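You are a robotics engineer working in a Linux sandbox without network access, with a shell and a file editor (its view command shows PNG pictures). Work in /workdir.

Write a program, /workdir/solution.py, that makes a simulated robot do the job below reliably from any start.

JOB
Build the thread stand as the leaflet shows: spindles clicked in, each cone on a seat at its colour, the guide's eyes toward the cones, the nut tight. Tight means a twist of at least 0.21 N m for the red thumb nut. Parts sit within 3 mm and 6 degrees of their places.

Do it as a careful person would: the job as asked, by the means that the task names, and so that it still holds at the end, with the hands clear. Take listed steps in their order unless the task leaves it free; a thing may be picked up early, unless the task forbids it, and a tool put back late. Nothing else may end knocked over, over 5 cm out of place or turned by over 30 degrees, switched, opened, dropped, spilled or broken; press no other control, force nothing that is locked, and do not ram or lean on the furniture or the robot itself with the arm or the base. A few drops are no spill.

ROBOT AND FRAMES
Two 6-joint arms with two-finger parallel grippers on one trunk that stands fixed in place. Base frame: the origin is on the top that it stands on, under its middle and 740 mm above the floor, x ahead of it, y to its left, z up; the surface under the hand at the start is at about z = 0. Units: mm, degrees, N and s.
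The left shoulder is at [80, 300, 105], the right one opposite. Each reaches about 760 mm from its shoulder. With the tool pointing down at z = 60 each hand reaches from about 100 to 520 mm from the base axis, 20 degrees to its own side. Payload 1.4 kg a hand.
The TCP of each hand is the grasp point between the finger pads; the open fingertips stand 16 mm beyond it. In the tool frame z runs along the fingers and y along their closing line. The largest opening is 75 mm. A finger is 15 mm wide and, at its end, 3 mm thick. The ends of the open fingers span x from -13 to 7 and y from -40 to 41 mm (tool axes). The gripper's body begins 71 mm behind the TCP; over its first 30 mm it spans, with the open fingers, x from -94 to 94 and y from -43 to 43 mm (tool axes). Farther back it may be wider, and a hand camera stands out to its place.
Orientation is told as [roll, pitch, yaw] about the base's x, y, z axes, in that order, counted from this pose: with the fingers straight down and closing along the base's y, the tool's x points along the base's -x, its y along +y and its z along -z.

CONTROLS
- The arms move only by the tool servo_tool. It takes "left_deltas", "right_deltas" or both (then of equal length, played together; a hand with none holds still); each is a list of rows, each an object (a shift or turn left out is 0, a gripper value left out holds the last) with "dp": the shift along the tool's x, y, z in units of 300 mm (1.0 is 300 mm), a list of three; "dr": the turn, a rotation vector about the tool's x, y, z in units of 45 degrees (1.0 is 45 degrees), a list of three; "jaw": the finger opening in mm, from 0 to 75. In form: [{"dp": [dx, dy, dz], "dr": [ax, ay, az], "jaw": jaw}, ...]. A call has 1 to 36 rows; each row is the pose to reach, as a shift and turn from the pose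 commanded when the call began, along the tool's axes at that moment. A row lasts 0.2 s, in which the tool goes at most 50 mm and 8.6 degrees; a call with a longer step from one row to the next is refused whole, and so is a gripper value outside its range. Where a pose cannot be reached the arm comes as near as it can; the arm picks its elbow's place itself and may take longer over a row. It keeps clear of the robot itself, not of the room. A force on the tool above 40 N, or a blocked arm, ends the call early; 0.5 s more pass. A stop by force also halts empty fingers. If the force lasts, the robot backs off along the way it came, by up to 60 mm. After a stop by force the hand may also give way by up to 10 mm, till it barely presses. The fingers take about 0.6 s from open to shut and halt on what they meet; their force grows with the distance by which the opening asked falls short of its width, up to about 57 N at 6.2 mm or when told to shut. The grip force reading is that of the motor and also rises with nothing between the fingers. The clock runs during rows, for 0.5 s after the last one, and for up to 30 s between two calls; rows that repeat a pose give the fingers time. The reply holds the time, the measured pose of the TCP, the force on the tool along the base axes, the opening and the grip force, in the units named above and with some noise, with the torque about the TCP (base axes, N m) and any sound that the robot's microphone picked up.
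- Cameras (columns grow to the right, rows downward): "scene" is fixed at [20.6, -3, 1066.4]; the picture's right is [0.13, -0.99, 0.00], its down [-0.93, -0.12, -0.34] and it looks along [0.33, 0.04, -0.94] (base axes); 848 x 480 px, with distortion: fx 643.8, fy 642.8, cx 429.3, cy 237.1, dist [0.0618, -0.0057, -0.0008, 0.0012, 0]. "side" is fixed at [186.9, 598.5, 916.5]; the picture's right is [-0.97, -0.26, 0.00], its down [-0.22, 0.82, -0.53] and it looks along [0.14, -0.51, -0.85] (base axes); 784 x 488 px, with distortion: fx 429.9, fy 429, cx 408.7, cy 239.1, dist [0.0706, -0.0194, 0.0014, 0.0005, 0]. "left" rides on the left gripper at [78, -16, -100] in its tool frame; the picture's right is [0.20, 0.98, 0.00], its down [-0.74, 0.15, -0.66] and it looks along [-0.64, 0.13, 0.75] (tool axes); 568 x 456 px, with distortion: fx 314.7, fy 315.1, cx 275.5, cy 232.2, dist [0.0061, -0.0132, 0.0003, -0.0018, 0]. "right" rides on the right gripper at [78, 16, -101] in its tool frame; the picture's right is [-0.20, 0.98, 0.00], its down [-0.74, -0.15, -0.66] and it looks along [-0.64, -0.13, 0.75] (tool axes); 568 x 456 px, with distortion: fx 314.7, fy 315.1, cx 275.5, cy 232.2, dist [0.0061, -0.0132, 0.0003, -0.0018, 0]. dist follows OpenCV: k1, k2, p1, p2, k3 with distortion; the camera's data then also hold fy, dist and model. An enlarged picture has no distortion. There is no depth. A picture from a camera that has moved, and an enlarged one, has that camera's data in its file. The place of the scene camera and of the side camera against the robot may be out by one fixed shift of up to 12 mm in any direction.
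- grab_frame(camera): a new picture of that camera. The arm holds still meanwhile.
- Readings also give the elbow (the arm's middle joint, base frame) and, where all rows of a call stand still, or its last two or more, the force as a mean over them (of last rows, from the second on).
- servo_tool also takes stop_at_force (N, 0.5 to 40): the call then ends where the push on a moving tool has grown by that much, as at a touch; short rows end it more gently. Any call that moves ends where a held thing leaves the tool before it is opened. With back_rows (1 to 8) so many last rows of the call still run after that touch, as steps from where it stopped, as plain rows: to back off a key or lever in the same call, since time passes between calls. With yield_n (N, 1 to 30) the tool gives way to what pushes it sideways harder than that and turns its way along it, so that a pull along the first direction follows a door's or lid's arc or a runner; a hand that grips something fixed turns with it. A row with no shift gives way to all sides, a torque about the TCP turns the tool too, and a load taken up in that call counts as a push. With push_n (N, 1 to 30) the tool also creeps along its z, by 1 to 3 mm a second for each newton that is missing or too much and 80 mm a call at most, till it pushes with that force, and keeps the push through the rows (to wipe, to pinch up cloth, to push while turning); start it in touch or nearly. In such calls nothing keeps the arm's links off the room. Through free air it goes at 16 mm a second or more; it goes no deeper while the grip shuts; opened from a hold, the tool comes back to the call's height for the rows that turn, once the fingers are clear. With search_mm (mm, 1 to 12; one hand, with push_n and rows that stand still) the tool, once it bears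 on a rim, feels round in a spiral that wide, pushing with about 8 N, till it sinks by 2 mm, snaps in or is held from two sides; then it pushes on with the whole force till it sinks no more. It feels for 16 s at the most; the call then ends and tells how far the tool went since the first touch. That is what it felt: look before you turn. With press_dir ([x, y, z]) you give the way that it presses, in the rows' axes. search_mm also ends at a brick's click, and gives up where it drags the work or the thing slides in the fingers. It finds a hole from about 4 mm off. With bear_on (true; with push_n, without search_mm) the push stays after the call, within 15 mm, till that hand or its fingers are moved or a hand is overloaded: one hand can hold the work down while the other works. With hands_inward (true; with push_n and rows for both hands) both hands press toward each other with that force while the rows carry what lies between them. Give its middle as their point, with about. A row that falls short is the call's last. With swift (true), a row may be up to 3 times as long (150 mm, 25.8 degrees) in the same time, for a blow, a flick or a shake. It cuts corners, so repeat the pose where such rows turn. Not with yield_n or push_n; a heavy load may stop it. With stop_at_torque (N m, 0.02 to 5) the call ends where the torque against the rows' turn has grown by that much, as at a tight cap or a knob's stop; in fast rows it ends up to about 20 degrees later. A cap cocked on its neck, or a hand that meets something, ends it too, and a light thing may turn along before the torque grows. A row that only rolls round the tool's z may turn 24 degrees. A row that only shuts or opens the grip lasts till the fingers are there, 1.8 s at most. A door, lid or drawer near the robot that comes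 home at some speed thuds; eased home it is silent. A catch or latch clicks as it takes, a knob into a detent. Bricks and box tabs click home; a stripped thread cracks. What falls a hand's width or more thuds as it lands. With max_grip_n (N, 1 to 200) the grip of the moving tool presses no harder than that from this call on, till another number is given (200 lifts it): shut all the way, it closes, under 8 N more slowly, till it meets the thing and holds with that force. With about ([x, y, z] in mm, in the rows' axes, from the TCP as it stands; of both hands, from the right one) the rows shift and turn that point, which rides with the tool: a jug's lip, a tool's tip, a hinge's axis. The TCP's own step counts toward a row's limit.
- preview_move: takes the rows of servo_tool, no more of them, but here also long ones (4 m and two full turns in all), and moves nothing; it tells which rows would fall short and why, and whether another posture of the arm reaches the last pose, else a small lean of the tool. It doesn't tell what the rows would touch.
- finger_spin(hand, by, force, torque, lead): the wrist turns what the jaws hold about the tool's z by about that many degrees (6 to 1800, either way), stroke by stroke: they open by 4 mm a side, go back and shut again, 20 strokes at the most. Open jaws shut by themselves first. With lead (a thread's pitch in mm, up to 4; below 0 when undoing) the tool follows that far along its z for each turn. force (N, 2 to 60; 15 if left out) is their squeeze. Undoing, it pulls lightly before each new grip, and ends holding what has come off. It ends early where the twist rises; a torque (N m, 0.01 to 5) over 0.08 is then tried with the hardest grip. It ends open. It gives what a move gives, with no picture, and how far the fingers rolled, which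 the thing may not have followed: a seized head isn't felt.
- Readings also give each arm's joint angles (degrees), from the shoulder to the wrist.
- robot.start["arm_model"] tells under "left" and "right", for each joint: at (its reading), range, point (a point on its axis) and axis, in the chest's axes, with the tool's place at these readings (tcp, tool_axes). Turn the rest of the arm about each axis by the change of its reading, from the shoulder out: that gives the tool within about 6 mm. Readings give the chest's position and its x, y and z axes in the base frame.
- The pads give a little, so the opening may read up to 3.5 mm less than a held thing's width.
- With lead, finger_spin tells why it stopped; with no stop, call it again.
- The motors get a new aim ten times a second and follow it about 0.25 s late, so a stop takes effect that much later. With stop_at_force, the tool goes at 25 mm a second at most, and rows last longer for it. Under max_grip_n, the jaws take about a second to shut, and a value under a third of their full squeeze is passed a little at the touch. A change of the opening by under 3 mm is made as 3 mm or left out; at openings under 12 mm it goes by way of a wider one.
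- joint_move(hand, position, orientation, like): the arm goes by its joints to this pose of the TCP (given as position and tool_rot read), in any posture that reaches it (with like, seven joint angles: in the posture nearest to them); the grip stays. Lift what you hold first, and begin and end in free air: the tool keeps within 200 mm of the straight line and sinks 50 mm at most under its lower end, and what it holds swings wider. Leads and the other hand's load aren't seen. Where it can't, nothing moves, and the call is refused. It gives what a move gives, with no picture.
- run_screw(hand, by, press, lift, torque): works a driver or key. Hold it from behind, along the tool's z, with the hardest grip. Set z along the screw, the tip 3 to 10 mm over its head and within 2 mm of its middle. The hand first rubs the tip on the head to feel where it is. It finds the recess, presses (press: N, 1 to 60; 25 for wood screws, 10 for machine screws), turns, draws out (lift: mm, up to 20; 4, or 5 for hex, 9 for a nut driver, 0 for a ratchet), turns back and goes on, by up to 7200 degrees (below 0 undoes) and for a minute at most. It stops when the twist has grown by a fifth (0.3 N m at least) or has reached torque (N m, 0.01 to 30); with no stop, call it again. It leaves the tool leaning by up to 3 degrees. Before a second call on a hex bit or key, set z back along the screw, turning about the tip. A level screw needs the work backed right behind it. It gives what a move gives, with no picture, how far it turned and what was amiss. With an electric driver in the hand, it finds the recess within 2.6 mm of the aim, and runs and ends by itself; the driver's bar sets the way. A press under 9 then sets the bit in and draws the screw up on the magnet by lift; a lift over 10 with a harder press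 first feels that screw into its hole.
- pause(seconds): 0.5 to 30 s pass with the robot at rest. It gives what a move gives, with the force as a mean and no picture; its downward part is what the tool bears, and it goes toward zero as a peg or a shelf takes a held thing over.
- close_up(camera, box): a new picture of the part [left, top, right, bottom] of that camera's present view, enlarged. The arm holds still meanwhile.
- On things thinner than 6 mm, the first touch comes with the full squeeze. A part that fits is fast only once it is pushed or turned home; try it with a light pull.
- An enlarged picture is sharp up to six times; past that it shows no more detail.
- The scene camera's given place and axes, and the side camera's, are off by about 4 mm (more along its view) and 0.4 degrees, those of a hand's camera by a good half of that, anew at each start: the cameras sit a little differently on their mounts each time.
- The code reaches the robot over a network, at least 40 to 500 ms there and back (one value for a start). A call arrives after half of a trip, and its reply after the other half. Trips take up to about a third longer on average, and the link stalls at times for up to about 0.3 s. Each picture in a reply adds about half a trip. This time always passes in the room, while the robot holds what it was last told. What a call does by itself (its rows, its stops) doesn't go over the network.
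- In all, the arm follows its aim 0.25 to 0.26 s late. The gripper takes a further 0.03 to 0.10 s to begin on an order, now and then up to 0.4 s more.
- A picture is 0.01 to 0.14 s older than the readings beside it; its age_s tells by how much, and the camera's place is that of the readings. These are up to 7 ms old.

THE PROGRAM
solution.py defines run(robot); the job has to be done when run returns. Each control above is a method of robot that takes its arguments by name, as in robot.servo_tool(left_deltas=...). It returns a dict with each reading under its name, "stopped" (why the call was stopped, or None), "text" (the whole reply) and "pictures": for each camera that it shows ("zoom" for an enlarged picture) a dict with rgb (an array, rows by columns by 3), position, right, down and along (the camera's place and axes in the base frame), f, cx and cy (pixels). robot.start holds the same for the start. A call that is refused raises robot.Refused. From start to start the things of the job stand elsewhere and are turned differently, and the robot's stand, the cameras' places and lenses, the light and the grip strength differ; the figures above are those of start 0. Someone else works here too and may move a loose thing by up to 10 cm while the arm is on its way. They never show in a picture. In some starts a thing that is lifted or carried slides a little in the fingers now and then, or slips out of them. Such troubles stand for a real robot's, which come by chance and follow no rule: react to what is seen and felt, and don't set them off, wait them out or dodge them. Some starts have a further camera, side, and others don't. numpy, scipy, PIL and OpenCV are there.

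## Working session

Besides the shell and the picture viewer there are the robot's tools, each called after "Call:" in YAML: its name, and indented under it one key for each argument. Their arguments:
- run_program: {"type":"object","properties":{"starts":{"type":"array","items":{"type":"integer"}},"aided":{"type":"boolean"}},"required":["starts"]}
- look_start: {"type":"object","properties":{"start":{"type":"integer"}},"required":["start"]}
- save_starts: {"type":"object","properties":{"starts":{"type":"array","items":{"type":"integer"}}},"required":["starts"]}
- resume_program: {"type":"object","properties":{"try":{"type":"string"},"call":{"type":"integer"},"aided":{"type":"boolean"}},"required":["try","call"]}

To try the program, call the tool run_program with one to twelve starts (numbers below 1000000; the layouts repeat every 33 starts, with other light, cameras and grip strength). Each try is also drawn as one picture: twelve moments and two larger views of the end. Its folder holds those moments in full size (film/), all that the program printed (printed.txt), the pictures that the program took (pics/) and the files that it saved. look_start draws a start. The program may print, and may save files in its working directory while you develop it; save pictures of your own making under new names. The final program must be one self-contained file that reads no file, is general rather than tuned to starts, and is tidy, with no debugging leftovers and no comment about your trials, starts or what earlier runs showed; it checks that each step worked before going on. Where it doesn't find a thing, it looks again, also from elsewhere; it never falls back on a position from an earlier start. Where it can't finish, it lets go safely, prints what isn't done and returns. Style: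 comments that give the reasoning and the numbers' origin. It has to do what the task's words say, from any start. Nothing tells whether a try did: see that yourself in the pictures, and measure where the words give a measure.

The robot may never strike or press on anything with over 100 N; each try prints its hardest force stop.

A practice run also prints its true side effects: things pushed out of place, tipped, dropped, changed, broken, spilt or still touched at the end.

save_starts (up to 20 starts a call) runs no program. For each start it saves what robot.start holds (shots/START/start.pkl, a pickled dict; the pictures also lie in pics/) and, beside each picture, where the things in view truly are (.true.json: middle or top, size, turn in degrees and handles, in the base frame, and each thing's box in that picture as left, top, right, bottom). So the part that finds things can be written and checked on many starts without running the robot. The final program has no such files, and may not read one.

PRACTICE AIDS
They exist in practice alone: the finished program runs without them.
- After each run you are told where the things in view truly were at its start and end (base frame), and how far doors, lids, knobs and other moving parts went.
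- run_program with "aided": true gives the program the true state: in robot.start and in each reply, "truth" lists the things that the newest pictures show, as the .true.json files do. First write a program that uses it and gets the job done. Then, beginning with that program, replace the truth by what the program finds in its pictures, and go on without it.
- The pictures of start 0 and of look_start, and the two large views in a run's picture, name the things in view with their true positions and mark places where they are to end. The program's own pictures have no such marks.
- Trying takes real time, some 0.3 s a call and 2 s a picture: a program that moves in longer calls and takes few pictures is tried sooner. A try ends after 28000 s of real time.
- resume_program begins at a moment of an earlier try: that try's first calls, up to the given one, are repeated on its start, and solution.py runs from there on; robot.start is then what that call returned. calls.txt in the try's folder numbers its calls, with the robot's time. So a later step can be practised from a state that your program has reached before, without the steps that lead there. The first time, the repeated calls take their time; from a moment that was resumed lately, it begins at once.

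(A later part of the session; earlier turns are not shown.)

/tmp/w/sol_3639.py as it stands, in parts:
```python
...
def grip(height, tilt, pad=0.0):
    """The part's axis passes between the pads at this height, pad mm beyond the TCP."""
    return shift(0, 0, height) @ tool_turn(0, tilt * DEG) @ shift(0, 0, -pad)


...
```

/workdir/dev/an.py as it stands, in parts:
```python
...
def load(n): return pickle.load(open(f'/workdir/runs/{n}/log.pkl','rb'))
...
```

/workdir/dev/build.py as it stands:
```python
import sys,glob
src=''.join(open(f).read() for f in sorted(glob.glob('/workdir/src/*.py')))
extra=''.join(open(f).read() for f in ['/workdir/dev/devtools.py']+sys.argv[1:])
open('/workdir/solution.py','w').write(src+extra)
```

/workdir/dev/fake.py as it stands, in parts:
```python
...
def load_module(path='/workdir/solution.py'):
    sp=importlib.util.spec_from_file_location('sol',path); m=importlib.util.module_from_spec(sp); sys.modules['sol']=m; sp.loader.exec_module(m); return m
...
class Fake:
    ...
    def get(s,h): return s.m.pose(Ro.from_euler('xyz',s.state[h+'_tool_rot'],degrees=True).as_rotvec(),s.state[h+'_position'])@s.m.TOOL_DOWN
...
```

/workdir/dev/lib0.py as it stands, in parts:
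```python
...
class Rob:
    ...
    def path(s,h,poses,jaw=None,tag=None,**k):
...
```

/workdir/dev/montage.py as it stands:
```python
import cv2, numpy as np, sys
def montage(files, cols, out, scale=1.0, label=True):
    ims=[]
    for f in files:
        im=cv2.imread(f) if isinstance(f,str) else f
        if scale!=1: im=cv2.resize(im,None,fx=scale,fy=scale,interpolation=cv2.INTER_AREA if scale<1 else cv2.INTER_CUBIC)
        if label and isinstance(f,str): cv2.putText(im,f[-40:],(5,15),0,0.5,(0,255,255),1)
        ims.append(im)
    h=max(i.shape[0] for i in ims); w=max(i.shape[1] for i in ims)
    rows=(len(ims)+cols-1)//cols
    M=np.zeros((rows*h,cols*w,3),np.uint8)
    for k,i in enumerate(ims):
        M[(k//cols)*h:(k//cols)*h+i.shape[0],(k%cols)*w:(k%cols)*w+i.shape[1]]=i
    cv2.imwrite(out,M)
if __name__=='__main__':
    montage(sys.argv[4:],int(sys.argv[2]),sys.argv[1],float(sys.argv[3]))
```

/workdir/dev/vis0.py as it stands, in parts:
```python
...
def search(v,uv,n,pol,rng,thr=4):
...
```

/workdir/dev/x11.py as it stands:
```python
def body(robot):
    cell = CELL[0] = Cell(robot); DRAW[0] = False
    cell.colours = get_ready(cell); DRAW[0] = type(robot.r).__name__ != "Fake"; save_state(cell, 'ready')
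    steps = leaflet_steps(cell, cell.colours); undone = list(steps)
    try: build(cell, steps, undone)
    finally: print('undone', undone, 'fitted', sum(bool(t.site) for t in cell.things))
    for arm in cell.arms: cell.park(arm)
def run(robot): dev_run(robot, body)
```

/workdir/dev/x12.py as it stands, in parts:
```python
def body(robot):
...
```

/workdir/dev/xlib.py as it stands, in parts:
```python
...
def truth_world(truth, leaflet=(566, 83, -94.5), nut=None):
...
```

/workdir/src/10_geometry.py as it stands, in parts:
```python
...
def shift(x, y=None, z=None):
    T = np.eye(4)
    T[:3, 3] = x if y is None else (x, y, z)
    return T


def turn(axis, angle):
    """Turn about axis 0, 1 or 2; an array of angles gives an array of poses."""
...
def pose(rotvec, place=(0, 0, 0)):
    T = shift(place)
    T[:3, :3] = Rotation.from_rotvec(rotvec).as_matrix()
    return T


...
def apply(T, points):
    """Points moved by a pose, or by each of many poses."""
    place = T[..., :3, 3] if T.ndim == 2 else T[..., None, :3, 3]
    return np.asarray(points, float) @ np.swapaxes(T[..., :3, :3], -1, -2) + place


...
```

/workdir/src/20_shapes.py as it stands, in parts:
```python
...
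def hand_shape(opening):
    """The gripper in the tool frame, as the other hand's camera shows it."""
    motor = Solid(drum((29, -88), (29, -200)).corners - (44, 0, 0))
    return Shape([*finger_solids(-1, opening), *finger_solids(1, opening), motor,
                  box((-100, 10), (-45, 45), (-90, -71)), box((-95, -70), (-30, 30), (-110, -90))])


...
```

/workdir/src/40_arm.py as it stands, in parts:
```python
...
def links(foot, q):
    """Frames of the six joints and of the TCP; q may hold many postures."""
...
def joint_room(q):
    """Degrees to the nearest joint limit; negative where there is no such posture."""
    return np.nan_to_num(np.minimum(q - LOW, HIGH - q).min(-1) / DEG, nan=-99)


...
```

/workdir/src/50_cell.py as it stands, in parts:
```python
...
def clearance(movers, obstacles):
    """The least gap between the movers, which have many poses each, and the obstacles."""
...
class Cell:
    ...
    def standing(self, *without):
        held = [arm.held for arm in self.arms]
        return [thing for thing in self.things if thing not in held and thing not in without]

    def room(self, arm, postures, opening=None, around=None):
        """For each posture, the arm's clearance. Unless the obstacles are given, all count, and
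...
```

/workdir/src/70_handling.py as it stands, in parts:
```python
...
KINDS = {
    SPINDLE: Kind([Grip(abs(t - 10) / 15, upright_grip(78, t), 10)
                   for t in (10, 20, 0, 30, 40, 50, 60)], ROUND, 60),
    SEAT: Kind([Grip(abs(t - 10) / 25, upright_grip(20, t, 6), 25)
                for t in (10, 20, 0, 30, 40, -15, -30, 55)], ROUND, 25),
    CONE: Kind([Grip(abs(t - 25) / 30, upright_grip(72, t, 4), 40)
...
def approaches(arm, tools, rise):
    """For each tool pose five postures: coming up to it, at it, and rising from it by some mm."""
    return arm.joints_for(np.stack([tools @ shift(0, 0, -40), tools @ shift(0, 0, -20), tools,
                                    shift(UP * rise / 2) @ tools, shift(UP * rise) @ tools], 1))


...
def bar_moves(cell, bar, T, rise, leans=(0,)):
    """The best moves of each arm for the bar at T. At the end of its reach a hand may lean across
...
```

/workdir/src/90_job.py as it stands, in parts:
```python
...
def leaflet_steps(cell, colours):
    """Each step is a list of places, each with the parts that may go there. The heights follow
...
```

```bash
cd /workdir; python3 - <<'E'
import pickle,numpy as np
d=pickle.load(open('runs/026_start0/prev.pkl','rb'))
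for n,qs,t in d[:14]: print(n,np.degrees(qs[-1]).round(),repr(t[:420]))
E
```

```text
left [ 50.   4. 143.  43. -49.  74.] 'every row is in reach'
right [-50. -71. 165.  61.  53.  -6.] "right hand would fall short: row 20, 21, 22, 23, 24, 25, 26, 27, 28, 29, 30, 31, 32, 33, 34, 35, 36 (row 20: the arm would meet the robot's body; short by 10.0 mm and 1.0 degrees; no clear posture reaches the last pose from here)"
left [ 50. -59. 141.  67. -11.  21.] "left hand would fall short: row 33, 34, 35, 36 (row 33: the arm would meet the robot's body; short by 6.0 mm and 0.0 degrees; no clear posture reaches the last pose from here; it does with the tool turned by [-12.0, -6.0, -6.0] degrees about the base axes)"
right [-50. -30. 147.  80.  38.  67.] "right hand would fall short: row 33, 34, 35, 36 (row 33: the arm would meet the robot's body; short by 5.0 mm and 1.0 degrees; no clear posture reaches the last pose from here)"
left [ 50.  48. 148.  71.  27.   0.] "left hand would fall short: row 25, 26, 27, 28, 29, 30, 31, 32, 33, 34, 35, 36 (row 25: the arm would meet the robot's body; short by 4.0 mm and 1.0 degrees; no clear posture reaches the last pose from here)"
right [-50. -31. 135.  75. -42. 112.] 'every row is in reach'
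left [ 50. -72. 172.   7.  38.   7.] 'every row is in reach'
right [ -50.   54.  153.   59.   61. -110.] "right hand would fall short: row 26, 27, 28, 29, 30, 31, 32, 33, 34, 35, 36 (row 26: the arm would meet the robot's body; short by 8.0 mm and 5.0 degrees; no clear posture reaches the last pose from here)"
left [ 50. -71. 169.  21. -54. -89.] 'every row is in reach'
right [-50.  56. 160.  71.  24.  44.] "right hand would fall short: row 15, 16, 17, 18, 19, 20, 21, 22, 23, 24, 25, 26, 27, 28, 29, 30, 31, 32, 33, 34, 35, 36 (row 15: the arm would meet the robot's body; short by 4.0 mm and 1.0 degrees; no clear posture reaches the last pose from here)"
left [ 50. -48. 119.  82. -70. -31.] 'every row is in reach'
right [-50. -37. 147.  52. -33. -50.] 'every row is in reach'
left [ 50. -36. 168.   3. -27. -75.] 'every row is in reach'
right [-50. -10. 118.  79.  27.  77.] 'every row is in reach'
```

```bash
cd /workdir; cat > dev/sc2.py <<'E'
import sys,pickle,re; sys.path.insert(0,'/workdir/dev')
from fake import *
m=load_module(); np=m.np; m.FAR=200
d=pickle.load(open('/workdir/runs/026_start0/prev.pkl','rb')); L=pickle.load(open('/workdir/runs/026_start0/log.pkl','rb'))
class R: start=L['start']
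cell=m.Cell(R); bad=[]; good=[]
for n,qs,t in d:
    k=re.search(r"row (\d+): the arm would meet",t)
    if k: k=int(k.group(1))-1; bad.append((n,qs[k])); good+=[(n,q) for q in qs[max(k-3,0):k]]
    elif 'every' in t: good+=[(n,q) for q in qs[-3:]]
    else: print(t[:200])
def feat(n,q):
    arm=cell.arms[n=='right']; arm.errors=arm.errors*0
    b=arm.body(q[None],75); s=arm.body(q,75)
    return [float(m.clearance([t],[o])[0]) for t in b[:4] for o in (s[-1],s[-2])]
B=np.array([feat(*x) for x in bad]); G=np.array([feat(*x) for x in good])
print('cols hand-l0 hand-l1 cam-l0 cam-l1 br-l0 br-l1 wrist-l0 wrist-l1')
for x,f in zip(bad,B): print(np.degrees(x[1]).round()[1:],f.round())
print('good min',G.min(0).round()); pickle.dump((bad,good),open('/tmp/w/sc.pkl','wb'))
E
python3 dev/sc2.py | head -130
```

```text
cols hand-l0 hand-l1 cam-l0 cam-l1 br-l0 br-l1 wrist-l0 wrist-l1
[-52. 136.  67.  38.  -5.] [ 30.  31.   7. -15.  32.  11.  91.  95.]
[-56. 137.  68. -10.  19.] [ 14.  16.   6. -17.  30.   9.  91.  93.]
[-29. 143.  80.  36.  63.] [-3. -8.  6.  0. -3. -9. 47. 57.]
[ 37. 132.  73.  21.   0.] [ -9.  27.  41.  -9.  53.  16. 118. 103.]
[ 43. 137.  63.  51. -90.] [ 21.  40. 191. 126. 120. 118.  91.  98.]
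[ 33. 125.  74.  15.  28.] [ 33.  54.  61.  20.  78.  40. 149. 125.]
[-22. 167.  54.  65. -67.] [ -2.  -8.  56.  42.  16.   0. -12. -22.]
[-42. 158.  45.  44. -89.] [30. 11. 72. 66. 52. 48. 24. 31.]
[-20. 137.  73. -62. -69.] [42. 25. -3. -9. 24. 19. 63. 85.]
[ 27. 143.  54.  22.  38.] [ 13.  21. -12. -20.  13.   6.  83.  86.]
[ 44. 128.  82. -38.  44.] [ 26.  27. 141.  40. 122.  63. 128. 103.]
[ 78. 149.  58.  50. -48.] [-14.   6.  96.  44.   9.  32.  -5.  56.]
[  8. 139.  67.  42.  72.] [35. 15. 41. 31. 43. 32. 95. 87.]
[ 17. 137.  75. -35.  54.] [ 26.  13. 106.  45. 100.  59. 100.  84.]
[-35. 147.  76.  40. -47.] [-10. -18.  65.  25.  25.  29.  34.  43.]
[ -5. 145.  64. -14.  44.] [ -5. -12.  59.  38.  44.  21.  70.  67.]
[-46. 149.  55. -20. -31.] [ 24.   4.  -3. -16. -18. -24.  30.  59.]
[-44. 144.  73. -36.  80.] [ -5. -12. 106.  99.  52.  68.  53.  60.]
[ -35.  156.   70.  -59. -101.] [ -5. -13.  29.  46.  13.  -4.   0.  11.]
[-10. 150.  48. -51.  95.] [ 34.  12. 130. 103.  99.  89.  70.  67.]
[ 51. 143.  80. -58. -12.] [ -4.  -3.  49. -28.  37. -24.  63.  56.]
[ 27. 131.  68. -12.  32.] [ 12.  40.  54.   8.  79.  37. 128. 113.]
[-44. 159.  22.   2. -29.] [43. 52. 16. 11. 31. 14. 40. 62.]
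[-55. 130.  83.  12.  15.] [ 17.  10.  34. -11.  56.  13. 116.  97.]
[ 54. 131.  83.  41.  25.] [  2.  26.  30. -17.  54.  10. 111.  95.]
[ 34. 133.  63. -21. -43.] [ 23.  47.  42.  27.  52.  38. 118. 113.]
[ -0. 134.  79.  32.  -8.] [ 18.   4.  41. -18.  38.   7.  92.  87.]
[ 38. 137.  63.  -5.  51.] [-14.  22.  92.  49.  76.  41.  97.  98.]
[-46. 139.  54.  20.  23.] [ 51.  54. -10.  -7.   7.  20.  78. 106.]
[-49. 140.  59.  16.  15.] [ 37.  31. -15. -22.   4.   4.  72.  91.]
[ 36. 141.  75.  31. -11.] [-18. -12.  48.  -4.  43.  -9.  80.  68.]
[-29. 134.  76. -33.  -9.] [ 39.  18.  32. -19.  38.   6.  74.  92.]
[ -1. 139.  55. -53. -23.] [ 96.  67.  -1.  -7.  27.  19. 107. 103.]
[ 20. 162.  68.  66. -37.] [-13.  -6.  65.  17.  16.  -3.  -6. -14.]
[ -3. 170.  36. -60.  91.] [-12.  -1. 102.  59.  31.  10.  -8.  -4.]
[ 73. 140.  69.  55.  85.] [ -3.  13. -37.   9. -19.  35.  31.  77.]
[ 21. 133.  69.  14.   4.] [  6.  38.  20. -10.  42.  18. 119. 104.]
[ -3. 143.  61. -30.  52.] [29. 10. 65. 35. 78. 45. 83. 80.]
[ -9. 133.  70. -13. -21.] [ 55.  24.   8.  -9.  22.  15.  95. 102.]
[ -7. 132.  77.  37.  12.] [ 54.  29.   9. -12.  28.  14.  94. 100.]
[-10. 137.  77.  13.  40.] [  2. -12.  24.  11.  22.   2.  72.  79.]
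[ -8. 136.  82. -11. 105.] [ -7. -10. 141.  97.  88.  84.  72.  78.]
[  3. 143.  69. -20.   9.] [-11.  -5.  15. -15.   9. -14.  74.  68.]
[-44. 139.  77. -28.  19.] [-10. -11.  28. -17.  51.   1.  75.  74.]
[-25. 142.  50.  25. -16.] [ 70.  46. -12. -14.  10.  13.  76.  98.]
[ -9. 133.  70.   8. -48.] [ 30.  24.  48.  26.  66.  42.  95. 102.]
[ 28. 135.  75.   5.  29.] [-18.   3.  24. -16.  49.   9. 108.  91.]
[-21. 135.  73.   1. -16.] [ 35.  13.  26. -15.  36.   9.  69.  94.]
[-52. 141.  79.  25. -75.] [-14. -11.  94.  82.  63.  66.  73.  65.]
[ 17. 166.  31. -53.  44.] [-5. 15. 41. 35. 13.  0. -1.  9.]
[ 65. 132.  83.  25.  62.] [-1. -1. 44.  5. 46. 24. 80. 90.]
[ 35. 133.  80. -15.  31.] [-12.  -5.  89.  24.  87.  20. 113.  91.]
[-55. 142.  71.   6. 107.] [-12. -10.  89.  72.  49.  72.  66.  67.]
[ 58. 124.  80.  29. -43.] [ 24.  44. 135.  38. 116.  65. 129. 119.]
[ 42. 119.  82.   9.  17.] [ 32.  58.  84.  18. 104.  43. 165. 130.]
[  5. 167.  41.  39. -81.] [-24.   1.  97.  75.  21.   3.  -7.  -6.]
[ 59. 146.  54.  33. -37.] [-24.   8.  73.  37.  22.  20.  33.  77.]
[-14. 131.  72. -43. -32.] [ 73.  53.   0.  -4.  19.  22.  91. 107.]
[-31. 150.  68.  39. -71.] [ -6. -20.  62.  56.  39.  42.  20.  37.]
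[ 39. 125.  77.  23.  33.] [ 17.  46.  57.  17.  78.  36. 145. 120.]
[  4. 134.  68. -14.  28.] [ 31.  29.  22.  -2.  48.  25. 111. 104.]
[ 21. 141.  51.  30. -41.] [ 35.  42.  64.  23.  82.  41. 104. 103.]
[  4. 143.  69. -48.  49.] [31. 11. 72. 33. 84. 46. 75. 69.]
[ 16. 131.  82. -10. -65.] [ -9.  -3.  73.  32.  90.  46. 116.  95.]
[ 15. 135.  78.  17. -19.] [ -8.  -7.  42.   5.  41.   6. 102.  85.]
[-61. 148.  43. -41.  17.] [ 52.  35. -16. -15.   0.   0.  57.  81.]
[  2. 135.  80. -42. -12.] [ 29.  12.  39. -24.  27.   0.  91.  84.]
[ -9. 130.  83.  -9.  32.] [ 4. -7. 63. 25. 54. 23. 86. 96.]
[-66. 143.  69.  -7.  60.] [-13. -14.  51.  56.  38.  38.  69.  69.]
[-60. 151.  60. -29.  97.] [  0. -13.  95. 102.  37.  58.  33.  45.]
[ 38. 140.  81.  32. -74.] [-20. -13. 163.  90.  85.  68.  84.  65.]
[-19. 144.  69. -40. -64.] [ 11.   0.  -8. -19.  15.  -3.  53.  65.]
[ 55. 143.  61.  18.  83.] [-37.   9.  40.  40.  24.  57.  52.  79.]
[-57. 156.  58.  29. -49.] [ -5. -12.  23.  30.   8.   8.   8.  24.]
[ 14. 132.  74.  47.  44.] [ 83.  44.  11.  -7.  35.  21. 119. 103.]
[-13. 148.  74.  42. -63.] [ -8. -19.  68.  47.  54.  47.  38.  43.]
[-21. 131.  75.  41.  29.] [ 60.  53.  10.  -5.  17.  19.  75. 105.]
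[ 72. 129.  77.  54.  33.] [ 16.  62.  -1.  -3.  23.  22.  78. 107.]
[ 24. 163.  37. -58.  26.] [-2. 10. 16. 12.  3. -7.  3. 18.]
[-64. 137.  62. -38. -38.] [ 37.  40.  -8. -11.  14.  17.  97.  99.]
[-40. 144.  82.  48. -56.] [ -7. -15. 107.  45.  54.  54.  51.  50.]
[-17. 133.  83. -26.   8.] [ 10.  -3.  54. -17.  50.   7.  67.  88.]
[ 52. 129.  72.   2.  21.] [-10.  38.  57.   8.  71.  29. 116. 114.]
[ 59. 129.  77.  -3. -26.] [-28.  21.  60.   0.  80.  26. 110. 109.]
[ 32. 130.  72.  -5.  24.] [ -3.  33.  65.  14.  70.  29. 131. 112.]
[-43. 139.  53.  47.  28.] [ 55.  61. -12.  -5.   9.  23.  72. 107.]
[ 37. 136.  82. -48. -79.] [ 38.   6.   3.  14.  21.  18. 101.  79.]
[ 27. 136.  67.  13. -23.] [ -8.  22.  50.  12.  50.  15. 107.  96.]
[ 61. 137.  84. -44.  87.] [  5.  -9. 166. 137.  88.  87.  65.  72.]
[ 19. 139.  76. -51. -60.] [ 52.  18. -12. -17.   5.  -4.  89.  73.]
[ 22. 132.  78.  21. -83.] [ 27.  25. 158.  89. 120. 100. 116.  96.]
[ 37. 142.  82.  44. -63.] [-18. -13. 166.  83.  86.  63.  78.  58.]
[ 53. 131.  52.   7.  42.] [ 22.  88.  37.  43.  62.  75. 111. 142.]
[ -9. 145.  69. -22. -56.] [ -2. -16.   1.  -4.  19.   3.  58.  60.]
[ 25. 129.  70.   9. -44.] [ 25.  45.  79.  28. 103.  54. 137. 118.]
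[-40. 141.  84.  36. -58.] [-13. -11. 109.  67.  58.  56.  64.  60.]
[ 43. 131.  83. -24.  74.] [ 16.  20. 178. 100. 112.  93. 117.  92.]
[-62. 171.   7. -69.  29.] [18. 26.  4. -3.  6. -1.  3. 17.]
[ 44. 125.  82. -57. -83.] [ 85.  51.  32.  44.  53.  72. 141. 114.]
[-53. 133.  75. -17.  -8.] [ 24.  23.  17. -15.  40.  12. 104.  97.]
[ -9. 166.  54. -60.  23.] [ -4.  -8.  13.   8. -10. -14.  -9. -17.]
[-32. 134.  65. -16.   4.] [ 55.  43.   7.  -7.  30.  18.  75. 106.]
[ 28. 137.  67. -21.  -6.] [ -5.  31.  10. -21.  29.   7. 102.  93.]
[  9. 138.  75.  37.  83.] [16.  2. 31. 11. 55. 36. 92. 80.]
[ 86. 149.  41. -32.   7.] [-10.  45. -18. -14. -36.  -5.  16.  81.]
[-16. 140.  76.   7. -95.] [  0.  -9. 137.  95.  71.  73.  57.  71.]
[-51. 135.  70.  21.  -7.] [ 23.  25.  14. -12.  38.  12.  97.  98.]
[-51. 141.  74. -10.  92.] [-10. -10.  77.  71.  55.  71.  70.  69.]
[ 46. 135.  69. -48. -61.] [33. 30. -4. 22. 15. 30. 97. 97.]
[-29. 158.  42.  58. -25.] [ 31.   7. -13.  -6.  -2.  -2.  32.  33.]
[-10. 143.  74.  25. -78.] [ -2. -11. 100.  65.  68.  64.  57.  62.]
[ 13. 134.  75.  52.  43.] [ 76.  43.   2. -11.  25.  10. 109.  94.]
[ 38. 145.  80.  52.   7.] [-14. -20.  36. -25.  27. -28.  65.  47.]
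[-10. 148.  54.  50. -93.] [ 27.   6. 130. 102.  96.  87.  68.  65.]
[  3. 128.  84.   0.  33.] [  4.   0.  49.   0.  57.  25. 110. 101.]
[ 24. 124.  78.   5. -45.] [ 28.  41.  88.  29. 112.  57. 150. 122.]
[ 44. 133.  70.   5. -58.] [-15.  24. 111.  62.  88.  54. 107. 102.]
[ -9. 132.  68.  39.  12.] [ 82.  57.   3.  -5.  21.  24. 103. 109.]
[ 34. 137.  66. -22.   9.] [ -9.  27.  36.  -7.  40.   9. 102.  95.]
[  4. 135.  60. -14.   9.] [ 48.  52.   4.  -4.  31.  21. 115. 109.]
[ 28. 150.  39.  25. -39.] [-11.  29.  29.  11.  43.  22.  61.  77.]
[ 79. 150.  45. -55. -55.] [ -8.  24. -11.  35. -32.  17.   5.  70.]
[ -2. 133.  70.   9.  12.] [ 48.  28.   9.  -9.  22.  16. 105. 103.]
[-29. 132.  83. -39. -25.] [ 35.  20.  14. -20.  39.   8.  86.  92.]
[-10. 133.  73.  -5.  54.] [ 25.  20.  58.  33.  74.  48.  92. 101.]
[-14. 137.  71.  32.  81.] [21. 13. 87. 52. 72. 50. 77. 89.]
[ 33. 135.  44. -42.  -6.] [ 70. 116.  19.  26.  46.  55. 129. 136.]
[ 36. 128.  77.  30.  44.] [ 22.  36.  46.  17.  63.  32. 134. 111.]
[-20. 137.  83. -21.  82.] [-4. -5. 96. 75. 63. 76. 59. 75.]
```

```bash
cd /workdir; cat > dev/sc3.py <<'E'
import sys,pickle,re; sys.path.insert(0,'/workdir/dev')
from fake import *
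from scipy.optimize import least_squares
m=load_module(); np=m.np
L=pickle.load(open('/workdir/runs/026_start0/log.pkl','rb'))
class R: start=L['start']
cell=m.Cell(R); bad,good=pickle.load(open('/tmp/w/sc.pkl','rb'))
allq=bad+good; y=np.r_[np.ones(len(bad)),-np.ones(len(good))]
Q=np.array([q for n,q in allq]); side=np.array([1 if n=='right' else -1 for n,q in allq])
F=m.links(np.eye(4),Q); tool=F[-1]
def seg(p,a,b):
    d=b-a; t=np.clip(((p-a)*d).sum(-1)/(d*d).sum(-1),0,1); return np.linalg.norm(p-a-t[...,None]*d,axis=-1)
def g(x,det=False):
    S=x[:24].reshape(6,4); out=[]
    for s in S:
        loc=np.c_[np.full(len(Q),s[0]),s[1]*side,np.full(len(Q),s[2]),np.ones(len(Q))]
        p=np.einsum('nij,nj->ni',tool,loc)[:,:3]
        o=np.zeros((len(Q),3))
        out.append(seg(p,o+(0,0,-50),o+(0,0,x[24]))-s[3]-x[25])
        sh=F[1][:,:3,3]; el=F[2][:,:3,3]; off=F[1][:,:3,0]*x[27]
        out.append(seg(p,sh+off,el+off)-s[3]-x[26])
    return np.array(out) if det else np.min(out,0)
x0=np.array([78,16,-110,30, -70,0,-85,35, -10,0,-85,35, 0,0,0,25, -44,0,-130,35,-44,0,-190,35, 100,60,45,0.])
f=lambda x:np.r_[np.maximum(y*g(x)+1,0),0.08*(x-x0)]
r=least_squares(f,x0,loss='soft_l1',f_scale=3); x=r.x; print(x[:24].reshape(6,4).round(),x[24:].round())
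G=g(x); print('bad',np.sort(G[y>0])[-12:].round(),'good',np.sort(G[y<0])[:12].round()); print(np.bincount(g(x,1).argmin(0)[y>0],minlength=12))
Q=np.radians([[45,-48,161,9,1,2]]); side=np.array([1]); F=m.links(np.eye(4),Q); tool=F[-1]; print(g(x,1).round().T)
E
python3 dev/sc3.py
```

```text
[[  68.   18. -120.   12.]
 [ -37.    2.  -43.   59.]
 [ -11.  -28.  -63.   28.]
 [  17.    6.  -22.   17.]
 [ -43.   51. -119.   13.]
 [ -28.   -1. -196.   29.]] [112.  24.  44.  17.]
bad [35. 36. 37. 37. 40. 40. 42. 43. 48. 49. 50. 59.] good [-32. -22. -13. -12. -11. -11. -10. -10.  -9.  -9.  -9.  -9.]
[ 1 54 11 32  0 11  3  7  1 10  0  8]
[[ 82.  38. 154. 102. 154. 102. 184. 137. 158. 108.  84.  37.]]
```

```bash
cd /tmp/w; for n in 19 24 27; do grep -A22 -m1 "TROUBLE" d$n/dry.txt | grep -vE '^\s+(\^|~)' | head -9 | cut -c1-150; echo; done; cd /workdir; python3 - <<'E'
import sys,pickle; sys.path.insert(0,'/workdir/dev')
from fake import *
m=load_module()
for n in range(33):
    if n==5: continue
    f=Fake(n,m); T={t['name']:t for t in f.start['truth']}
    b,r=T['thread stand base'],T.get('thread guide bar')
    print(n,'base',b['centre'][:2],round(b['yaw']),'bar',r and (r['centre'],round(r['yaw']),r['foot_top_z']), 'nut',[t['centre'][:2] for k,t in T.items() if 'nut' in k])
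E
```

```text
[460] TROUBLE no free way for the left arm rkdir/solution.py", line 2233, in fit_part
    arm, turned = fetch(cell, part, site)
  File "/workdir/solution.py", line 2208, in fetch
    hand_over(cell, part, move, T)
  File "/workdir/solution.py", line 1731, in hand_over
    cell.park(giver)
  File "/workdir/solution.py", line 1022, in park
    self.travel(arm, goal)
  File "/workdir/solution.py", line 1013, in travel

[462] TROUBLE no free way for the left arm rkdir/solution.py", line 2233, in fit_part
    arm, turned = fetch(cell, part, site)
  File "/workdir/solution.py", line 2208, in fetch
    hand_over(cell, part, move, T)
  File "/workdir/solution.py", line 1731, in hand_over
    cell.park(giver)
  File "/workdir/solution.py", line 1022, in park
    self.travel(arm, goal)
  File "/workdir/solution.py", line 1013, in travel

[476] TROUBLE no free way for the left arm rkdir/solution.py", line 2233, in fit_part
    arm, turned = fetch(cell, part, site)
  File "/workdir/solution.py", line 2208, in fetch
    hand_over(cell, part, move, T)
  File "/workdir/solution.py", line 1731, in hand_over
    cell.park(giver)
  File "/workdir/solution.py", line 1022, in park
    self.travel(arm, goal)
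  File "/workdir/solution.py", line 1013, in travel

0 base [357.0, 2.0] -89 bar ([487.0, 250.0, 20.0], -90, [14.0, 26.0]) nut []
1 base [233.0, 10.0] -59 bar ([524.0, 130.0, 6.0], -89, [0.0, 12.0]) nut []
2 base [375.0, -68.0] 12 bar ([572.0, 198.0, 9.0], -5, [0.0, 18.0]) nut []
3 base [257.0, -206.0] 90 bar ([417.0, -203.0, 6.0], 79, [0.0, 12.0]) nut []
4 base [375.0, -68.0] -91 bar ([533.0, 23.0, 19.0], 92, [0.0, 38.0]) nut []
6 base [348.0, -80.0] -95 bar ([487.0, 150.0, 20.0], -90, [14.0, 26.0]) nut []
7 base [370.0, -150.0] -90 bar ([518.0, -34.0, 18.0], 90, [0.0, 37.0]) nut []
8 base [309.0, -226.0] 178 bar ([395.0, 337.0, 6.0], -179, [0.0, 12.0]) nut []
9 base [356.0, -167.0] -99 bar ([562.0, -79.0, 6.0], -92, [0.0, 12.0]) nut []
10 base [246.0, 100.0] 4 bar ([511.0, 431.0, 19.0], 97, [4.0, 34.0]) nut []
11 base [370.0, -170.0] 101 bar ([368.0, 269.0, 6.0], 1, [0.0, 12.0]) nut []
12 base [317.0, -219.0] -90 bar ([512.0, -107.0, 6.0], -92, [0.0, 12.0]) nut []
13 base [270.0, -78.0] 129 bar ([487.0, 150.0, 20.0], -90, [14.0, 26.0]) nut []
14 base [365.0, -210.0] -91 bar ([531.0, 99.0, 6.0], -87, [0.0, 12.0]) nut []
15 base [367.0, -105.0] -91 bar ([474.0, 256.0, 12.0], 102, [0.0, 25.0]) nut []
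16 base [355.0, -110.0] 99 bar ([505.0, 183.0, 20.0], 92, [14.0, 26.0]) nut []
17 base [362.0, -212.0] -90 bar ([455.0, 142.0, 6.0], 89, [0.0, 12.0]) nut []
18 base [269.0, -41.0] -179 bar ([534.0, 354.0, 20.0], 134, [0.0, 41.0]) nut []
19 base [338.0, -84.0] -74 bar ([534.0, 122.0, 16.0], 80, [0.0, 31.0]) nut []
20 base [262.0, -129.0] 178 bar ([487.0, 100.0, 20.0], -90, [14.0, 26.0]) nut []
21 base [218.0, -24.0] -53 bar ([493.0, 126.0, 9.0], -77, [0.0, 18.0]) nut []
22 base [247.0, -226.0] 72 bar ([552.0, 78.0, 23.0], -83, [0.0, 46.0]) nut []
23 base [364.0, -80.0] -96 bar ([487.0, 200.0, 20.0], -90, [14.0, 26.0]) nut []
24 base [283.0, -204.0] -85 bar ([511.0, 60.0, 20.0], 94, [14.0, 26.0]) nut []
25 base [346.0, 26.0] -84 bar ([520.0, 49.0, 15.0], -70, [0.0, 30.0]) nut []
26 base [248.0, -70.0] -178 bar ([542.0, 203.0, 16.0], 80, [0.0, 32.0]) nut []
27 base [344.0, 21.0] -87 bar ([533.0, 159.0, 19.0], 89, [4.0, 35.0]) nut []
28 base [313.0, -166.0] 164 bar ([547.0, -23.0, 6.0], -89, [0.0, 12.0]) nut []
29 base [272.0, 68.0] 149 bar ([494.0, 398.0, 20.0], -98, [14.0, 26.0]) nut []
30 base [258.0, 32.0] -15 bar ([381.0, 228.0, 10.0], 14, [0.0, 20.0]) nut []
31 base [320.0, -161.0] 171 bar ([468.0, 297.0, 9.0], 95, [0.0, 18.0]) nut []
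32 base [246.0, -5.0] 97 bar ([495.0, 275.0, 20.0], 88, [14.0, 26.0]) nut []
```

```bash
cd /workdir; python3 dev/build.py dev/xlib.py dev/x11.py; cat > dev/pb.py <<'E'
import sys,pickle,time; sys.path.insert(0,'/workdir/dev')
from fake import *
m=load_module(); np=m.np; m.DRAW[0]=False
EX=pickle.load(open('/workdir/dev/extra.pkl','rb'))
def world(n,upto=4):
    f=Fake(n,m); cell=m.Cell(f); cell.unknown=[]; cell.things=m.truth_world(f.start['truth'],**EX.get(n,{}))
    steps=m.leaflet_steps(cell,['teal','pink','yellow','purple','black'])
    for name in list(steps)[:upto]:
        for site,parts in steps[name]:
            p=[p for p in parts if not p.site][0]; p.T=site.target.T@site.pose; p.site=site
    return cell,steps
if __name__=='__main__':
  for n in map(int,sys.argv[1:]):
    for upto in (0,1,2,4):
        cell,steps=world(n,upto); (site,(bar,)),=steps['bar']
        mv=m.bar_moves(cell,bar,bar.T,40,(0,-10,10,-20,20))
        print(n,upto,EX.get(n),[(x.arm.name[0],round(x.cost,1),x.grip.width,round(x.grip.pose[0,3])) for x in mv][:6])
    mv=m.bar_moves(cell,bar,site.target.T@site.pose,46); print('  goal',[(x.arm.name[0],round(x.cost,1),x.grip.width,round(x.grip.pose[0,3])) for x in mv])
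E
python3 dev/pb.py 3 9 28
```

```text
3 0 {'leaflet': (np.float64(598.2414865902092), np.float64(-102.00396576324906), np.float64(-84.45523124165369)), 'nut': (np.float64(510.4929671843742), np.float64(-234.86716494536253), 0)} [('r', np.float64(1.0), 20, 18), ('r', np.float64(1.1), 20, -22), ('r', np.float64(1.8), 20, 16), ('r', np.float64(1.8), 20, -18), ('r', np.float64(1.9), 20, -24), ('r', np.float64(2.0), 20, 22)]
3 1 {'leaflet': (np.float64(598.2414865902092), np.float64(-102.00396576324906), np.float64(-84.45523124165369)), 'nut': (np.float64(510.4929671843742), np.float64(-234.86716494536253), 0)} [('r', np.float64(1.0), 20, 18), ('r', np.float64(1.1), 20, -22), ('r', np.float64(1.8), 20, 16), ('r', np.float64(1.8), 20, -18), ('r', np.float64(1.9), 20, -24), ('r', np.float64(2.0), 20, 22)]
3 2 {'leaflet': (np.float64(598.2414865902092), np.float64(-102.00396576324906), np.float64(-84.45523124165369)), 'nut': (np.float64(510.4929671843742), np.float64(-234.86716494536253), 0)} [('r', np.float64(1.0), 20, 18), ('r', np.float64(1.1), 20, -22), ('r', np.float64(1.8), 20, 16), ('r', np.float64(1.8), 20, -18), ('r', np.float64(1.9), 20, -24), ('r', np.float64(2.0), 20, 22)]
3 4 {'leaflet': (np.float64(598.2414865902092), np.float64(-102.00396576324906), np.float64(-84.45523124165369)), 'nut': (np.float64(510.4929671843742), np.float64(-234.86716494536253), 0)} [('r', np.float64(1.0), 20, 18), ('r', np.float64(1.1), 20, -22), ('r', np.float64(1.8), 20, 16), ('r', np.float64(1.8), 20, -18), ('r', np.float64(1.9), 20, -24), ('r', np.float64(2.0), 20, 22)]
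  goal [('l', np.float64(2.0), 20, 26)]
9 0 {'leaflet': (np.float64(615.7575603395703), np.float64(-309.59931365683445), np.float64(-89.4578855014474)), 'nut': (np.float64(479.03743879906006), np.float64(-345.82275603061674), 0)} []
9 1 {'leaflet': (np.float64(615.7575603395703), np.float64(-309.59931365683445), np.float64(-89.4578855014474)), 'nut': (np.float64(479.03743879906006), np.float64(-345.82275603061674), 0)} []
9 2 {'leaflet': (np.float64(615.7575603395703), np.float64(-309.59931365683445), np.float64(-89.4578855014474)), 'nut': (np.float64(479.03743879906006), np.float64(-345.82275603061674), 0)} []
9 4 {'leaflet': (np.float64(615.7575603395703), np.float64(-309.59931365683445), np.float64(-89.4578855014474)), 'nut': (np.float64(479.03743879906006), np.float64(-345.82275603061674), 0)} []
  goal [('l', np.float64(4.9), 12, -36), ('l', np.float64(5.0), 12, 32), ('l', np.float64(5.3), 12, -39), ('l', np.float64(5.3), 12, -40), ('l', np.float64(5.4), 12, 28), ('l', np.float64(5.4), 12, 29), ('l', np.float64(5.5), 12, -110), ('l', np.float64(6.2), 12, -32), ('l', np.float64(6.2), 12, 106), ('l', np.float64(6.3), 12, -38), ('l', np.float64(6.4), 12, -113), ('l', np.float64(6.5), 12, -114), ('r', np.float64(3.5), 20, -14), ('r', np.float64(4.8), 12, -32), ('r', np.float64(4.9), 12, 36), ('r', np.float64(5.9), 12, -29), ('r', np.float64(6.0), 12, 32), ('r', np.float64(6.2), 12, -28), ('r', np.float64(6.2), 12, -36), ('r', np.float64(6.2), 12, -106), ('r', np.float64(6.4), 12, -30), ('r', np.float64(6.6), 12, -102), ('r', np.float64(6.6), 12, -103), ('r', np.float64(7.8), 12, -104)]
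28 0 {'leaflet': (np.float64(610.3515851624477), np.float64(-133.07367777585364), np.float64(-87.40072187545985)), 'nut': (np.float64(548.7440226796186), np.float64(-248.04485066792202), 0)} []
28 1 {'leaflet': (np.float64(610.3515851624477), np.float64(-133.07367777585364), np.float64(-87.40072187545985)), 'nut': (np.float64(548.7440226796186), np.float64(-248.04485066792202), 0)} []
28 2 {'leaflet': (np.float64(610.3515851624477), np.float64(-133.07367777585364), np.float64(-87.40072187545985)), 'nut': (np.float64(548.7440226796186), np.float64(-248.04485066792202), 0)} []
28 4 {'leaflet': (np.float64(610.3515851624477), np.float64(-133.07367777585364), np.float64(-87.40072187545985)), 'nut': (np.float64(548.7440226796186), np.float64(-248.04485066792202), 0)} []
  goal [('l', np.float64(4.6), 12, 36), ('l', np.float64(4.8), 12, -32), ('l', np.float64(5.2), 12, 39), ('l', np.float64(5.2), 12, 110), ('l', np.float64(5.3), 12, 40), ('l', np.float64(5.3), 12, -29), ('l', np.float64(5.3), 12, -28), ('l', np.float64(5.8), 12, 32), ('l', np.float64(6.0), 12, -106), ('l', np.float64(6.1), 12, 38), ('l', np.float64(6.2), 12, 106), ('l', np.float64(6.3), 12, 113), ('r', np.float64(2.1), 20, -16), ('r', np.float64(2.1), 20, -15), ('r', np.float64(2.3), 20, -14), ('r', np.float64(2.5), 20, 25), ('r', np.float64(2.6), 20, 24), ('r', np.float64(2.8), 20, 26), ('r', np.float64(5.3), 12, -102), ('r', np.float64(5.6), 12, -103), ('r', np.float64(6.2), 12, -30), ('r', np.float64(6.2), 12, -104), ('r', np.float64(6.7), 12, -29), ('r', np.float64(8.1), 12, -106)]
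```

```bash
cd /workdir; cat > /tmp/w/q.py <<'E'
import sys; sys.path.insert(0,'/workdir/dev')
from pb import *
for n in (9,28):
    cell,steps=world(n,0); (site,(bar,)),=steps['bar']; print(n,bar.T[:3,3],[(t.name,t.T[:2,3].round()) for t in cell.things if t.name in('rack','leaflet','mast','nut')])
    for arm in cell.arms:
      for grip in m.KINDS[m.BAR].grips:
        if grip.width!=20 or grip.pose[2,2]>0: continue
        row=[]
        for lean in (0,-10,10,-20,20):
            T=bar.T; roll = m.shift(T[2, :3] * grip.width / 2 * abs(np.sin(lean * m.DEG)) + 5.8 * m.UP) @ m.turn(0, lean * m.DEG) @ m.shift(-5.8 * m.UP)
            tools=(T@roll@grip.pose)[None]; q=m.approaches(arm,tools,40); low=m.apply(tools,m.hand_shape(37).corners)[...,2].min()
            jr=m.joint_room(q).min()
            row.append(f'{jr:4.0f}/{low:4.1f}/'+(f'{cell.room(arm,q[0],37,cell.standing(bar)).min():3.0f}' if jr>0 else '  -'))
        if any('  -' not in r for r in row): print(arm.name,grip.pose[0,3].round(),round(np.degrees(np.arccos(-grip.pose[2,2]))),*row)
E
python3 /tmp/w/q.py
```

```text
9 [574.69 -79.44   0.  ] [('mast', array([ 485., -615.])), ('rack', array([ 485., -510.])), ('leaflet', array([ 616., -310.])), ('nut', array([ 479., -346.]))]
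left -22.0 15  -99/ 1.7/  -  -99/-0.3/  -  -99/-0.3/  -  -99/-2.0/  -    2/-2.0/  8
left -25.0 35  -99/ 1.8/  -  -99/-0.1/  -  -99/-0.1/  -  -99/-1.9/  -   28/-1.9/  8
left -26.0 41  -99/ 1.8/  -  -99/-0.1/  -  -99/-0.1/  -  -99/-1.9/  -   41/-1.9/  8
right -18.0 10  -99/ 1.8/  -  -99/-0.1/  -  -99/-0.1/  -  -99/-1.9/  -   24/-1.9/  8
right 18.0 10  -99/ 1.8/  -  -99/-0.1/  -  -99/-0.1/  -  -99/-1.9/  -    2/-1.9/  8
right 22.0 10  -99/ 1.8/  -  -99/-0.1/  -  -99/-0.1/  -  -99/-1.9/  -   31/-1.9/  8
right -16.0 25  -99/ 1.8/  -  -99/-0.1/  -  -99/-0.1/  -  -99/-1.9/  -   41/-1.9/  8
right 24.0 25  -99/ 1.8/  -  -99/-0.1/  -   21/-0.1/ 10  -99/-1.9/  -   44/-1.9/  8
right -18.0 15  -99/ 1.7/  -  -99/-0.3/  -    8/-0.3/ 10  -99/-2.0/  -    8/-2.0/  8
right 22.0 15  -99/ 1.7/  -  -99/-0.3/  -   13/-0.3/ 10  -99/-2.0/  -   13/-2.0/  8
right -15.0 35  -99/ 1.8/  -  -99/-0.1/  -   29/-0.1/ 10  -99/-1.9/  -   50/-1.9/  8
right 25.0 35  -99/ 1.8/  -  -99/-0.1/  -   30/-0.1/ 10  -99/-1.9/  -   46/-1.9/  8
right -14.0 41  -99/ 1.8/  -  -99/-0.1/  -   35/-0.1/ 10  -99/-1.9/  -   49/-1.9/  8
right 26.0 41  -99/ 1.8/  -  -99/-0.1/  -   35/-0.1/ 10  -99/-1.9/  -   44/-1.9/  8
28 [559.7  -22.78   0.  ] [('mast', array([ 485., -615.])), ('rack', array([ 485., -510.])), ('leaflet', array([ 610., -133.])), ('nut', array([ 549., -248.]))]
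left -24.0 25  -99/ 1.8/  -  -99/-0.1/  -  -99/-0.1/  -  -99/-1.9/  -   39/-1.9/  8
left 16.0 25  -99/ 1.8/  -  -99/-0.1/  -  -99/-0.1/  -  -99/-1.9/  -   28/-1.9/  8
left -22.0 15  -99/ 1.7/  -  -99/-0.3/  -    2/-0.3/ 10  -99/-2.0/  -    3/-2.0/  8
left -25.0 35  -99/ 1.8/  -  -99/-0.1/  -   29/-0.1/ 10  -99/-1.9/  -   50/-1.9/  8
left 15.0 35  -99/ 1.8/  -  -99/-0.1/  -  -99/-0.1/  -  -99/-1.9/  -   47/-1.9/  8
left -26.0 41  -99/ 1.8/  -  -99/-0.1/  -   38/-0.1/ 10  -99/-1.9/  -   55/-1.9/  8
left 14.0 41  -99/ 1.8/  -  -99/-0.1/  -   30/-0.1/ 10  -99/-1.9/  -   55/-1.9/  8
right 22.0 10  -99/ 1.8/  -  -99/-0.1/  -  -99/-0.1/  -  -99/-1.9/  -   27/-1.9/  8
right -16.0 25  -99/ 1.8/  -  -99/-0.1/  -  -99/-0.1/  -  -99/-1.9/  -   39/-1.9/  8
right 24.0 25  -99/ 1.8/  -  -99/-0.1/  -   17/-0.1/ 10  -99/-1.9/  -   43/-1.9/  8
right -18.0 15  -99/ 1.7/  -  -99/-0.3/  -    5/-0.3/ 10  -99/-2.0/  -    5/-2.0/  8
right 22.0 15  -99/ 1.7/  -  -99/-0.3/  -    9/-0.3/ 10  -99/-2.0/  -    9/-2.0/  7
right -15.0 35  -99/ 1.8/  -  -99/-0.1/  -   27/-0.1/ 10  -99/-1.9/  -   49/-1.9/  8
right 25.0 35  -99/ 1.8/  -  -99/-0.1/  -   30/-0.1/ 10  -99/-1.9/  -   49/-1.9/  8
right -14.0 41  -99/ 1.8/  -  -99/-0.1/  -   35/-0.1/ 10  -99/-1.9/  -   53/-1.9/  6
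right 26.0 41  -99/ 1.8/  -  -99/-0.1/  -   36/-0.1/ 10  -99/-1.9/  -   48/-1.9/  8
```

```bash
cd /workdir; cat dev/off.py | head -40; awk '/STATE mast/{f=1} f' runs/025_start1/notes.txt | head -24 | cut -c1-250; grep -E "PLAN|TROUBLE" runs/025_start1/notes.txt | cut -c1-100 | tr '\n' ' '
```

```text
import sys; sys.path.insert(0,'/workdir/dev')
from fake import *
from montage import montage
np.set_printoptions(precision=2,suppress=True,linewidth=170)
def build(*extra):
    src=''.join(open(f).read() for f in sorted(glob.glob('/workdir/src/*.py')))+''.join(open('/workdir/dev/'+f).read() for f in ('devtools.py',)+extra)
    p=f'/tmp/w/sol_{os.getpid()}.py'; open(p,'w').write(src); m=load_module(p); m.ECHO[0]=True; return m
def run_views(m,run,errors=None,only=None):
    """all pictures of a run as Views with calibrated cameras: {n:(view,eye,q,way)}"""
    R=Replay(run); c=m.Cell(R); c.unknown=[]
    if errors is None: errors=pickle.load(open(R.dir+'/cal.pkl','rb'))['errors']
    for a,e in zip(c.arms,errors): a.errors=e
    out={}
    for e in R.log:
        if 'refused' in e: continue
        if 'left_position' in e['reply']:
            c.reply=e['reply']; [a.update() for a in c.arms]
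        if e['reply']['pictures'] and (only is None or e['n'] in only):
            name=e['args']['camera']; eye={'left':c.arms[0],'right':c.arms[1]}.get(name,name)
            T=eye.tcp()@eye.lens_mount() if name in('left','right') else c.places[name]
            v=m.View(list(R.reply(e)['pictures'].values())[0],m.Thing(name,None,T),c.blockers(eye)); v.tcps=[a.tcp() for a in c.arms]; v.reply=c.reply
            v.rgb=list(R.reply(e)['pictures'].values())[0]['rgb']; out[e['n']]=v
    return c,out
def plane(v,O,ex,ey,xs,ys,s,step=None,gain=1):
    """picture of the plane O + x ex + y ey, with a mm grid"""
    x=np.arange(xs[0],xs[1],1/s); y=np.arange(ys[1],ys[0],-1/s); X,Y=np.meshgrid(x,y)
    P=np.array(O,float)+X[...,None]*np.array(ex)+Y[...,None]*np.array(ey); px=v.project(P).astype(np.float32)
    im=cv2.remap(np.ascontiguousarray(v.rgb[...,::-1]),px[...,0],px[...,1],cv2.INTER_CUBIC)
    if gain!=1: im=(255*(im/255.)**gain).astype(np.uint8)
    if step:
        g=im.copy()
        for a in np.arange(np.ceil(xs[0]/step)*step,xs[1],step): u=int(round((a-xs[0])*s)); cv2.line(g,(u,0),(u,len(y)),(255,255,0),1)
        for a in np.arange(np.ceil(ys[0]/step)*step,ys[1],step): u=int(round((ys[1]-a)*s)); cv2.line(g,(0,u),(len(x),u),(255,255,0),1)
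        im=cv2.addWeighted(im,.75,g,.25,0)
        for a in np.arange(np.ceil(xs[0]/step/2)*step*2,xs[1],2*step): cv2.putText(im,f'{a:g}',(int((a-xs[0])*s)-5,10),0,.35,(0,0,255),1)
        for a in np.arange(np.ceil(ys[0]/step/2)*step*2,ys[1],2*step): cv2.putText(im,f'{a:g}',(0,int((ys[1]-a)*s)+4),0,.35,(0,0,255),1)
    return im
def tile(ims,cols,out='/workdir/dev/m1.png',scale=1): montage(ims,cols,out,scale)
def side(m,v,T,xs,zs,s,step,gain=1):
    d=v.camera.T[:3,3]-T[:3,3]; ex=m.unit(np.cross(T[:3,2],d)); return plane(v,T[:3,3],ex,T[:3,2],xs,zs,s,step,gain)
[546] STATE mast clock 1047
[546] PLAN bar 6.14 [('left', 20, 25)]
[550] inspect <bar [523.4 131.5  -0.7] lean 0.6 yaw -89.3 sup 0.89/157> rot[-0.12  0.11  0.02] mm[-0.36 -0.06 -0.27] ov_071.jpg
[552] inspect <bar [522.  132.7  -1.3] lean 0.6 yaw -89.4 sup 0.86/140> rot[ 0.   -0.01 -0.05] mm[-1.36  1.25 -0.58] ov_072.jpg
[553] at grip rot[ 0.11  0.35 -0.1 ] mm[-0.67  0.07 -1.54]
[554] shut 19.1 59.0 rot[ 0.09  0.27 -0.09] mm[-0.33 -0.13 -1.78]
[555] lifted 19.1 [-6.9  1.7 -3.1]
[559] work <bar [254.5  31.2 210.6] lean 0.9 yaw -59.1 sup 0.88/229> <mast [254.5  29.    6.2] lean 0.2 yaw -59.2 sup 0.90/152> rot[-0.31  0.16  0.02] mm[ 0.2  -0.38 -0.23] rot[-0.14 -0.1   0.07] mm[ 0.64 -1.83 -0.08] ov_073.jpg
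[561] lined up rot[ 0.   -0.12  0.  ] mm[ 0.    0.21 -1.09]
[563] work <bar [254.4  29.6 201.9] lean 0.3 yaw -59.0 sup 0.86/178> <mast [254.8  29.4   6.1] lean 0.3 yaw -59.1 sup 0.98/90> rot[0.24 0.47 0.16] mm[ 0.13 -0.09 -0.29] rot[ 0.03 -0.28  0.14] mm[ 0.95 -1.49 -0.23] ov_074.jpg
[563] lined up rot[0.08 0.53 0.09] mm[ 0.34  0.26 -1.24]
[564] enter [-1.32  1.17 -6.11] [ 1.5 -3.4  1.5]
[566] enter [-0.6  -1.32 -0.63] [-0.6 -1.2  1.4]
[567] enter [-1.07 -0.94 -0.11] [-1.4  3.1 -1.5]
[568] enter [ 0.94  0.22 -0.66] [-1.8  1.7  1.3]
[569] enter [-2.49 -1.84 -0.22] [-0.8  1.   2.9]
[570] enter [ 3.07  3.88 -7.09] [-0.7 -0.1  0. ]
[571] down rot[ 1.17  0.21 -0.05] mm[ 1.27  1.55 -0.96] [ 1.8 -2.1  5.7]
[575] measure <bar [254.9  30.3 171.6] lean 0.4 yaw -59.4 sup 0.97/167> <mast [254.9  30.1   6.5] lean 0.1 yaw -59.1 sup 0.89/58> rot[ 0.14 -0.32 -0.24] mm[0.22 0.29 0.14] ov_075.jpg
[575] STATE bar clock 1098
[575] PLAN nut 0.74 [('left', 30, 32)]
[578] inspect <nut [434.   44.3  -0.7] lean 0.2 yaw 3.8 sup 0.94/74> rot[ 0.18  0.13 -0.  ] mm[-2.01  2.3  -0.98] ov_076.jpg
[580] inspect <nut [433.6  44.8  -0.5] lean 0.4 yaw 3.8 sup 0.96/81> rot[ 0.12  0.07 -0.  ] mm[-0.38  0.51  0.19] ov_077.jpg
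[581] at grip rot[-0.03 -0.16  0.2 ] mm[0.39 0.78 0.06]
[121] PLAN spindle 0.14 [('right', 10, 10)] [156] PLAN spindle 0.17 [('right', 10, 10)] [190] PLAN spindle 0.22 [('right', 10, 10)] [220] PLAN spindle 0.98 [('right', 10, 20)] [251] PLAN spindle 5.31 [('right', 10, 50)] [288] PLAN seat 1.76 [('right', 25, 10)] [312] PLAN seat 1.91 [('right', 25, 10)] [332] PLAN seat 2.84 [('right', 25, 30)] [356] PLAN seat 2.46 [('right', 25, 20)] [379] PLAN seat 1.78 [('right', 25, 10)] [402] PLAN black cone 1.03 [('left', 40, 35)] [425] PLAN purple cone 0.02 [('left', 40, 25)] [446] PLAN yellow cone 0.11 [('left', 40, 25)] [467] PLAN teal cone 0.17 [('left', 40, 25)] [488] PLAN pink cone 0.03 [('left', 40, 25)] [509] PLAN mast 0.17 [('right', 14, 20)] [546] PLAN bar 6.14 [('left', 20, 25)] [575] PLAN nut 0.74 [('left', 30, 32)] 
```

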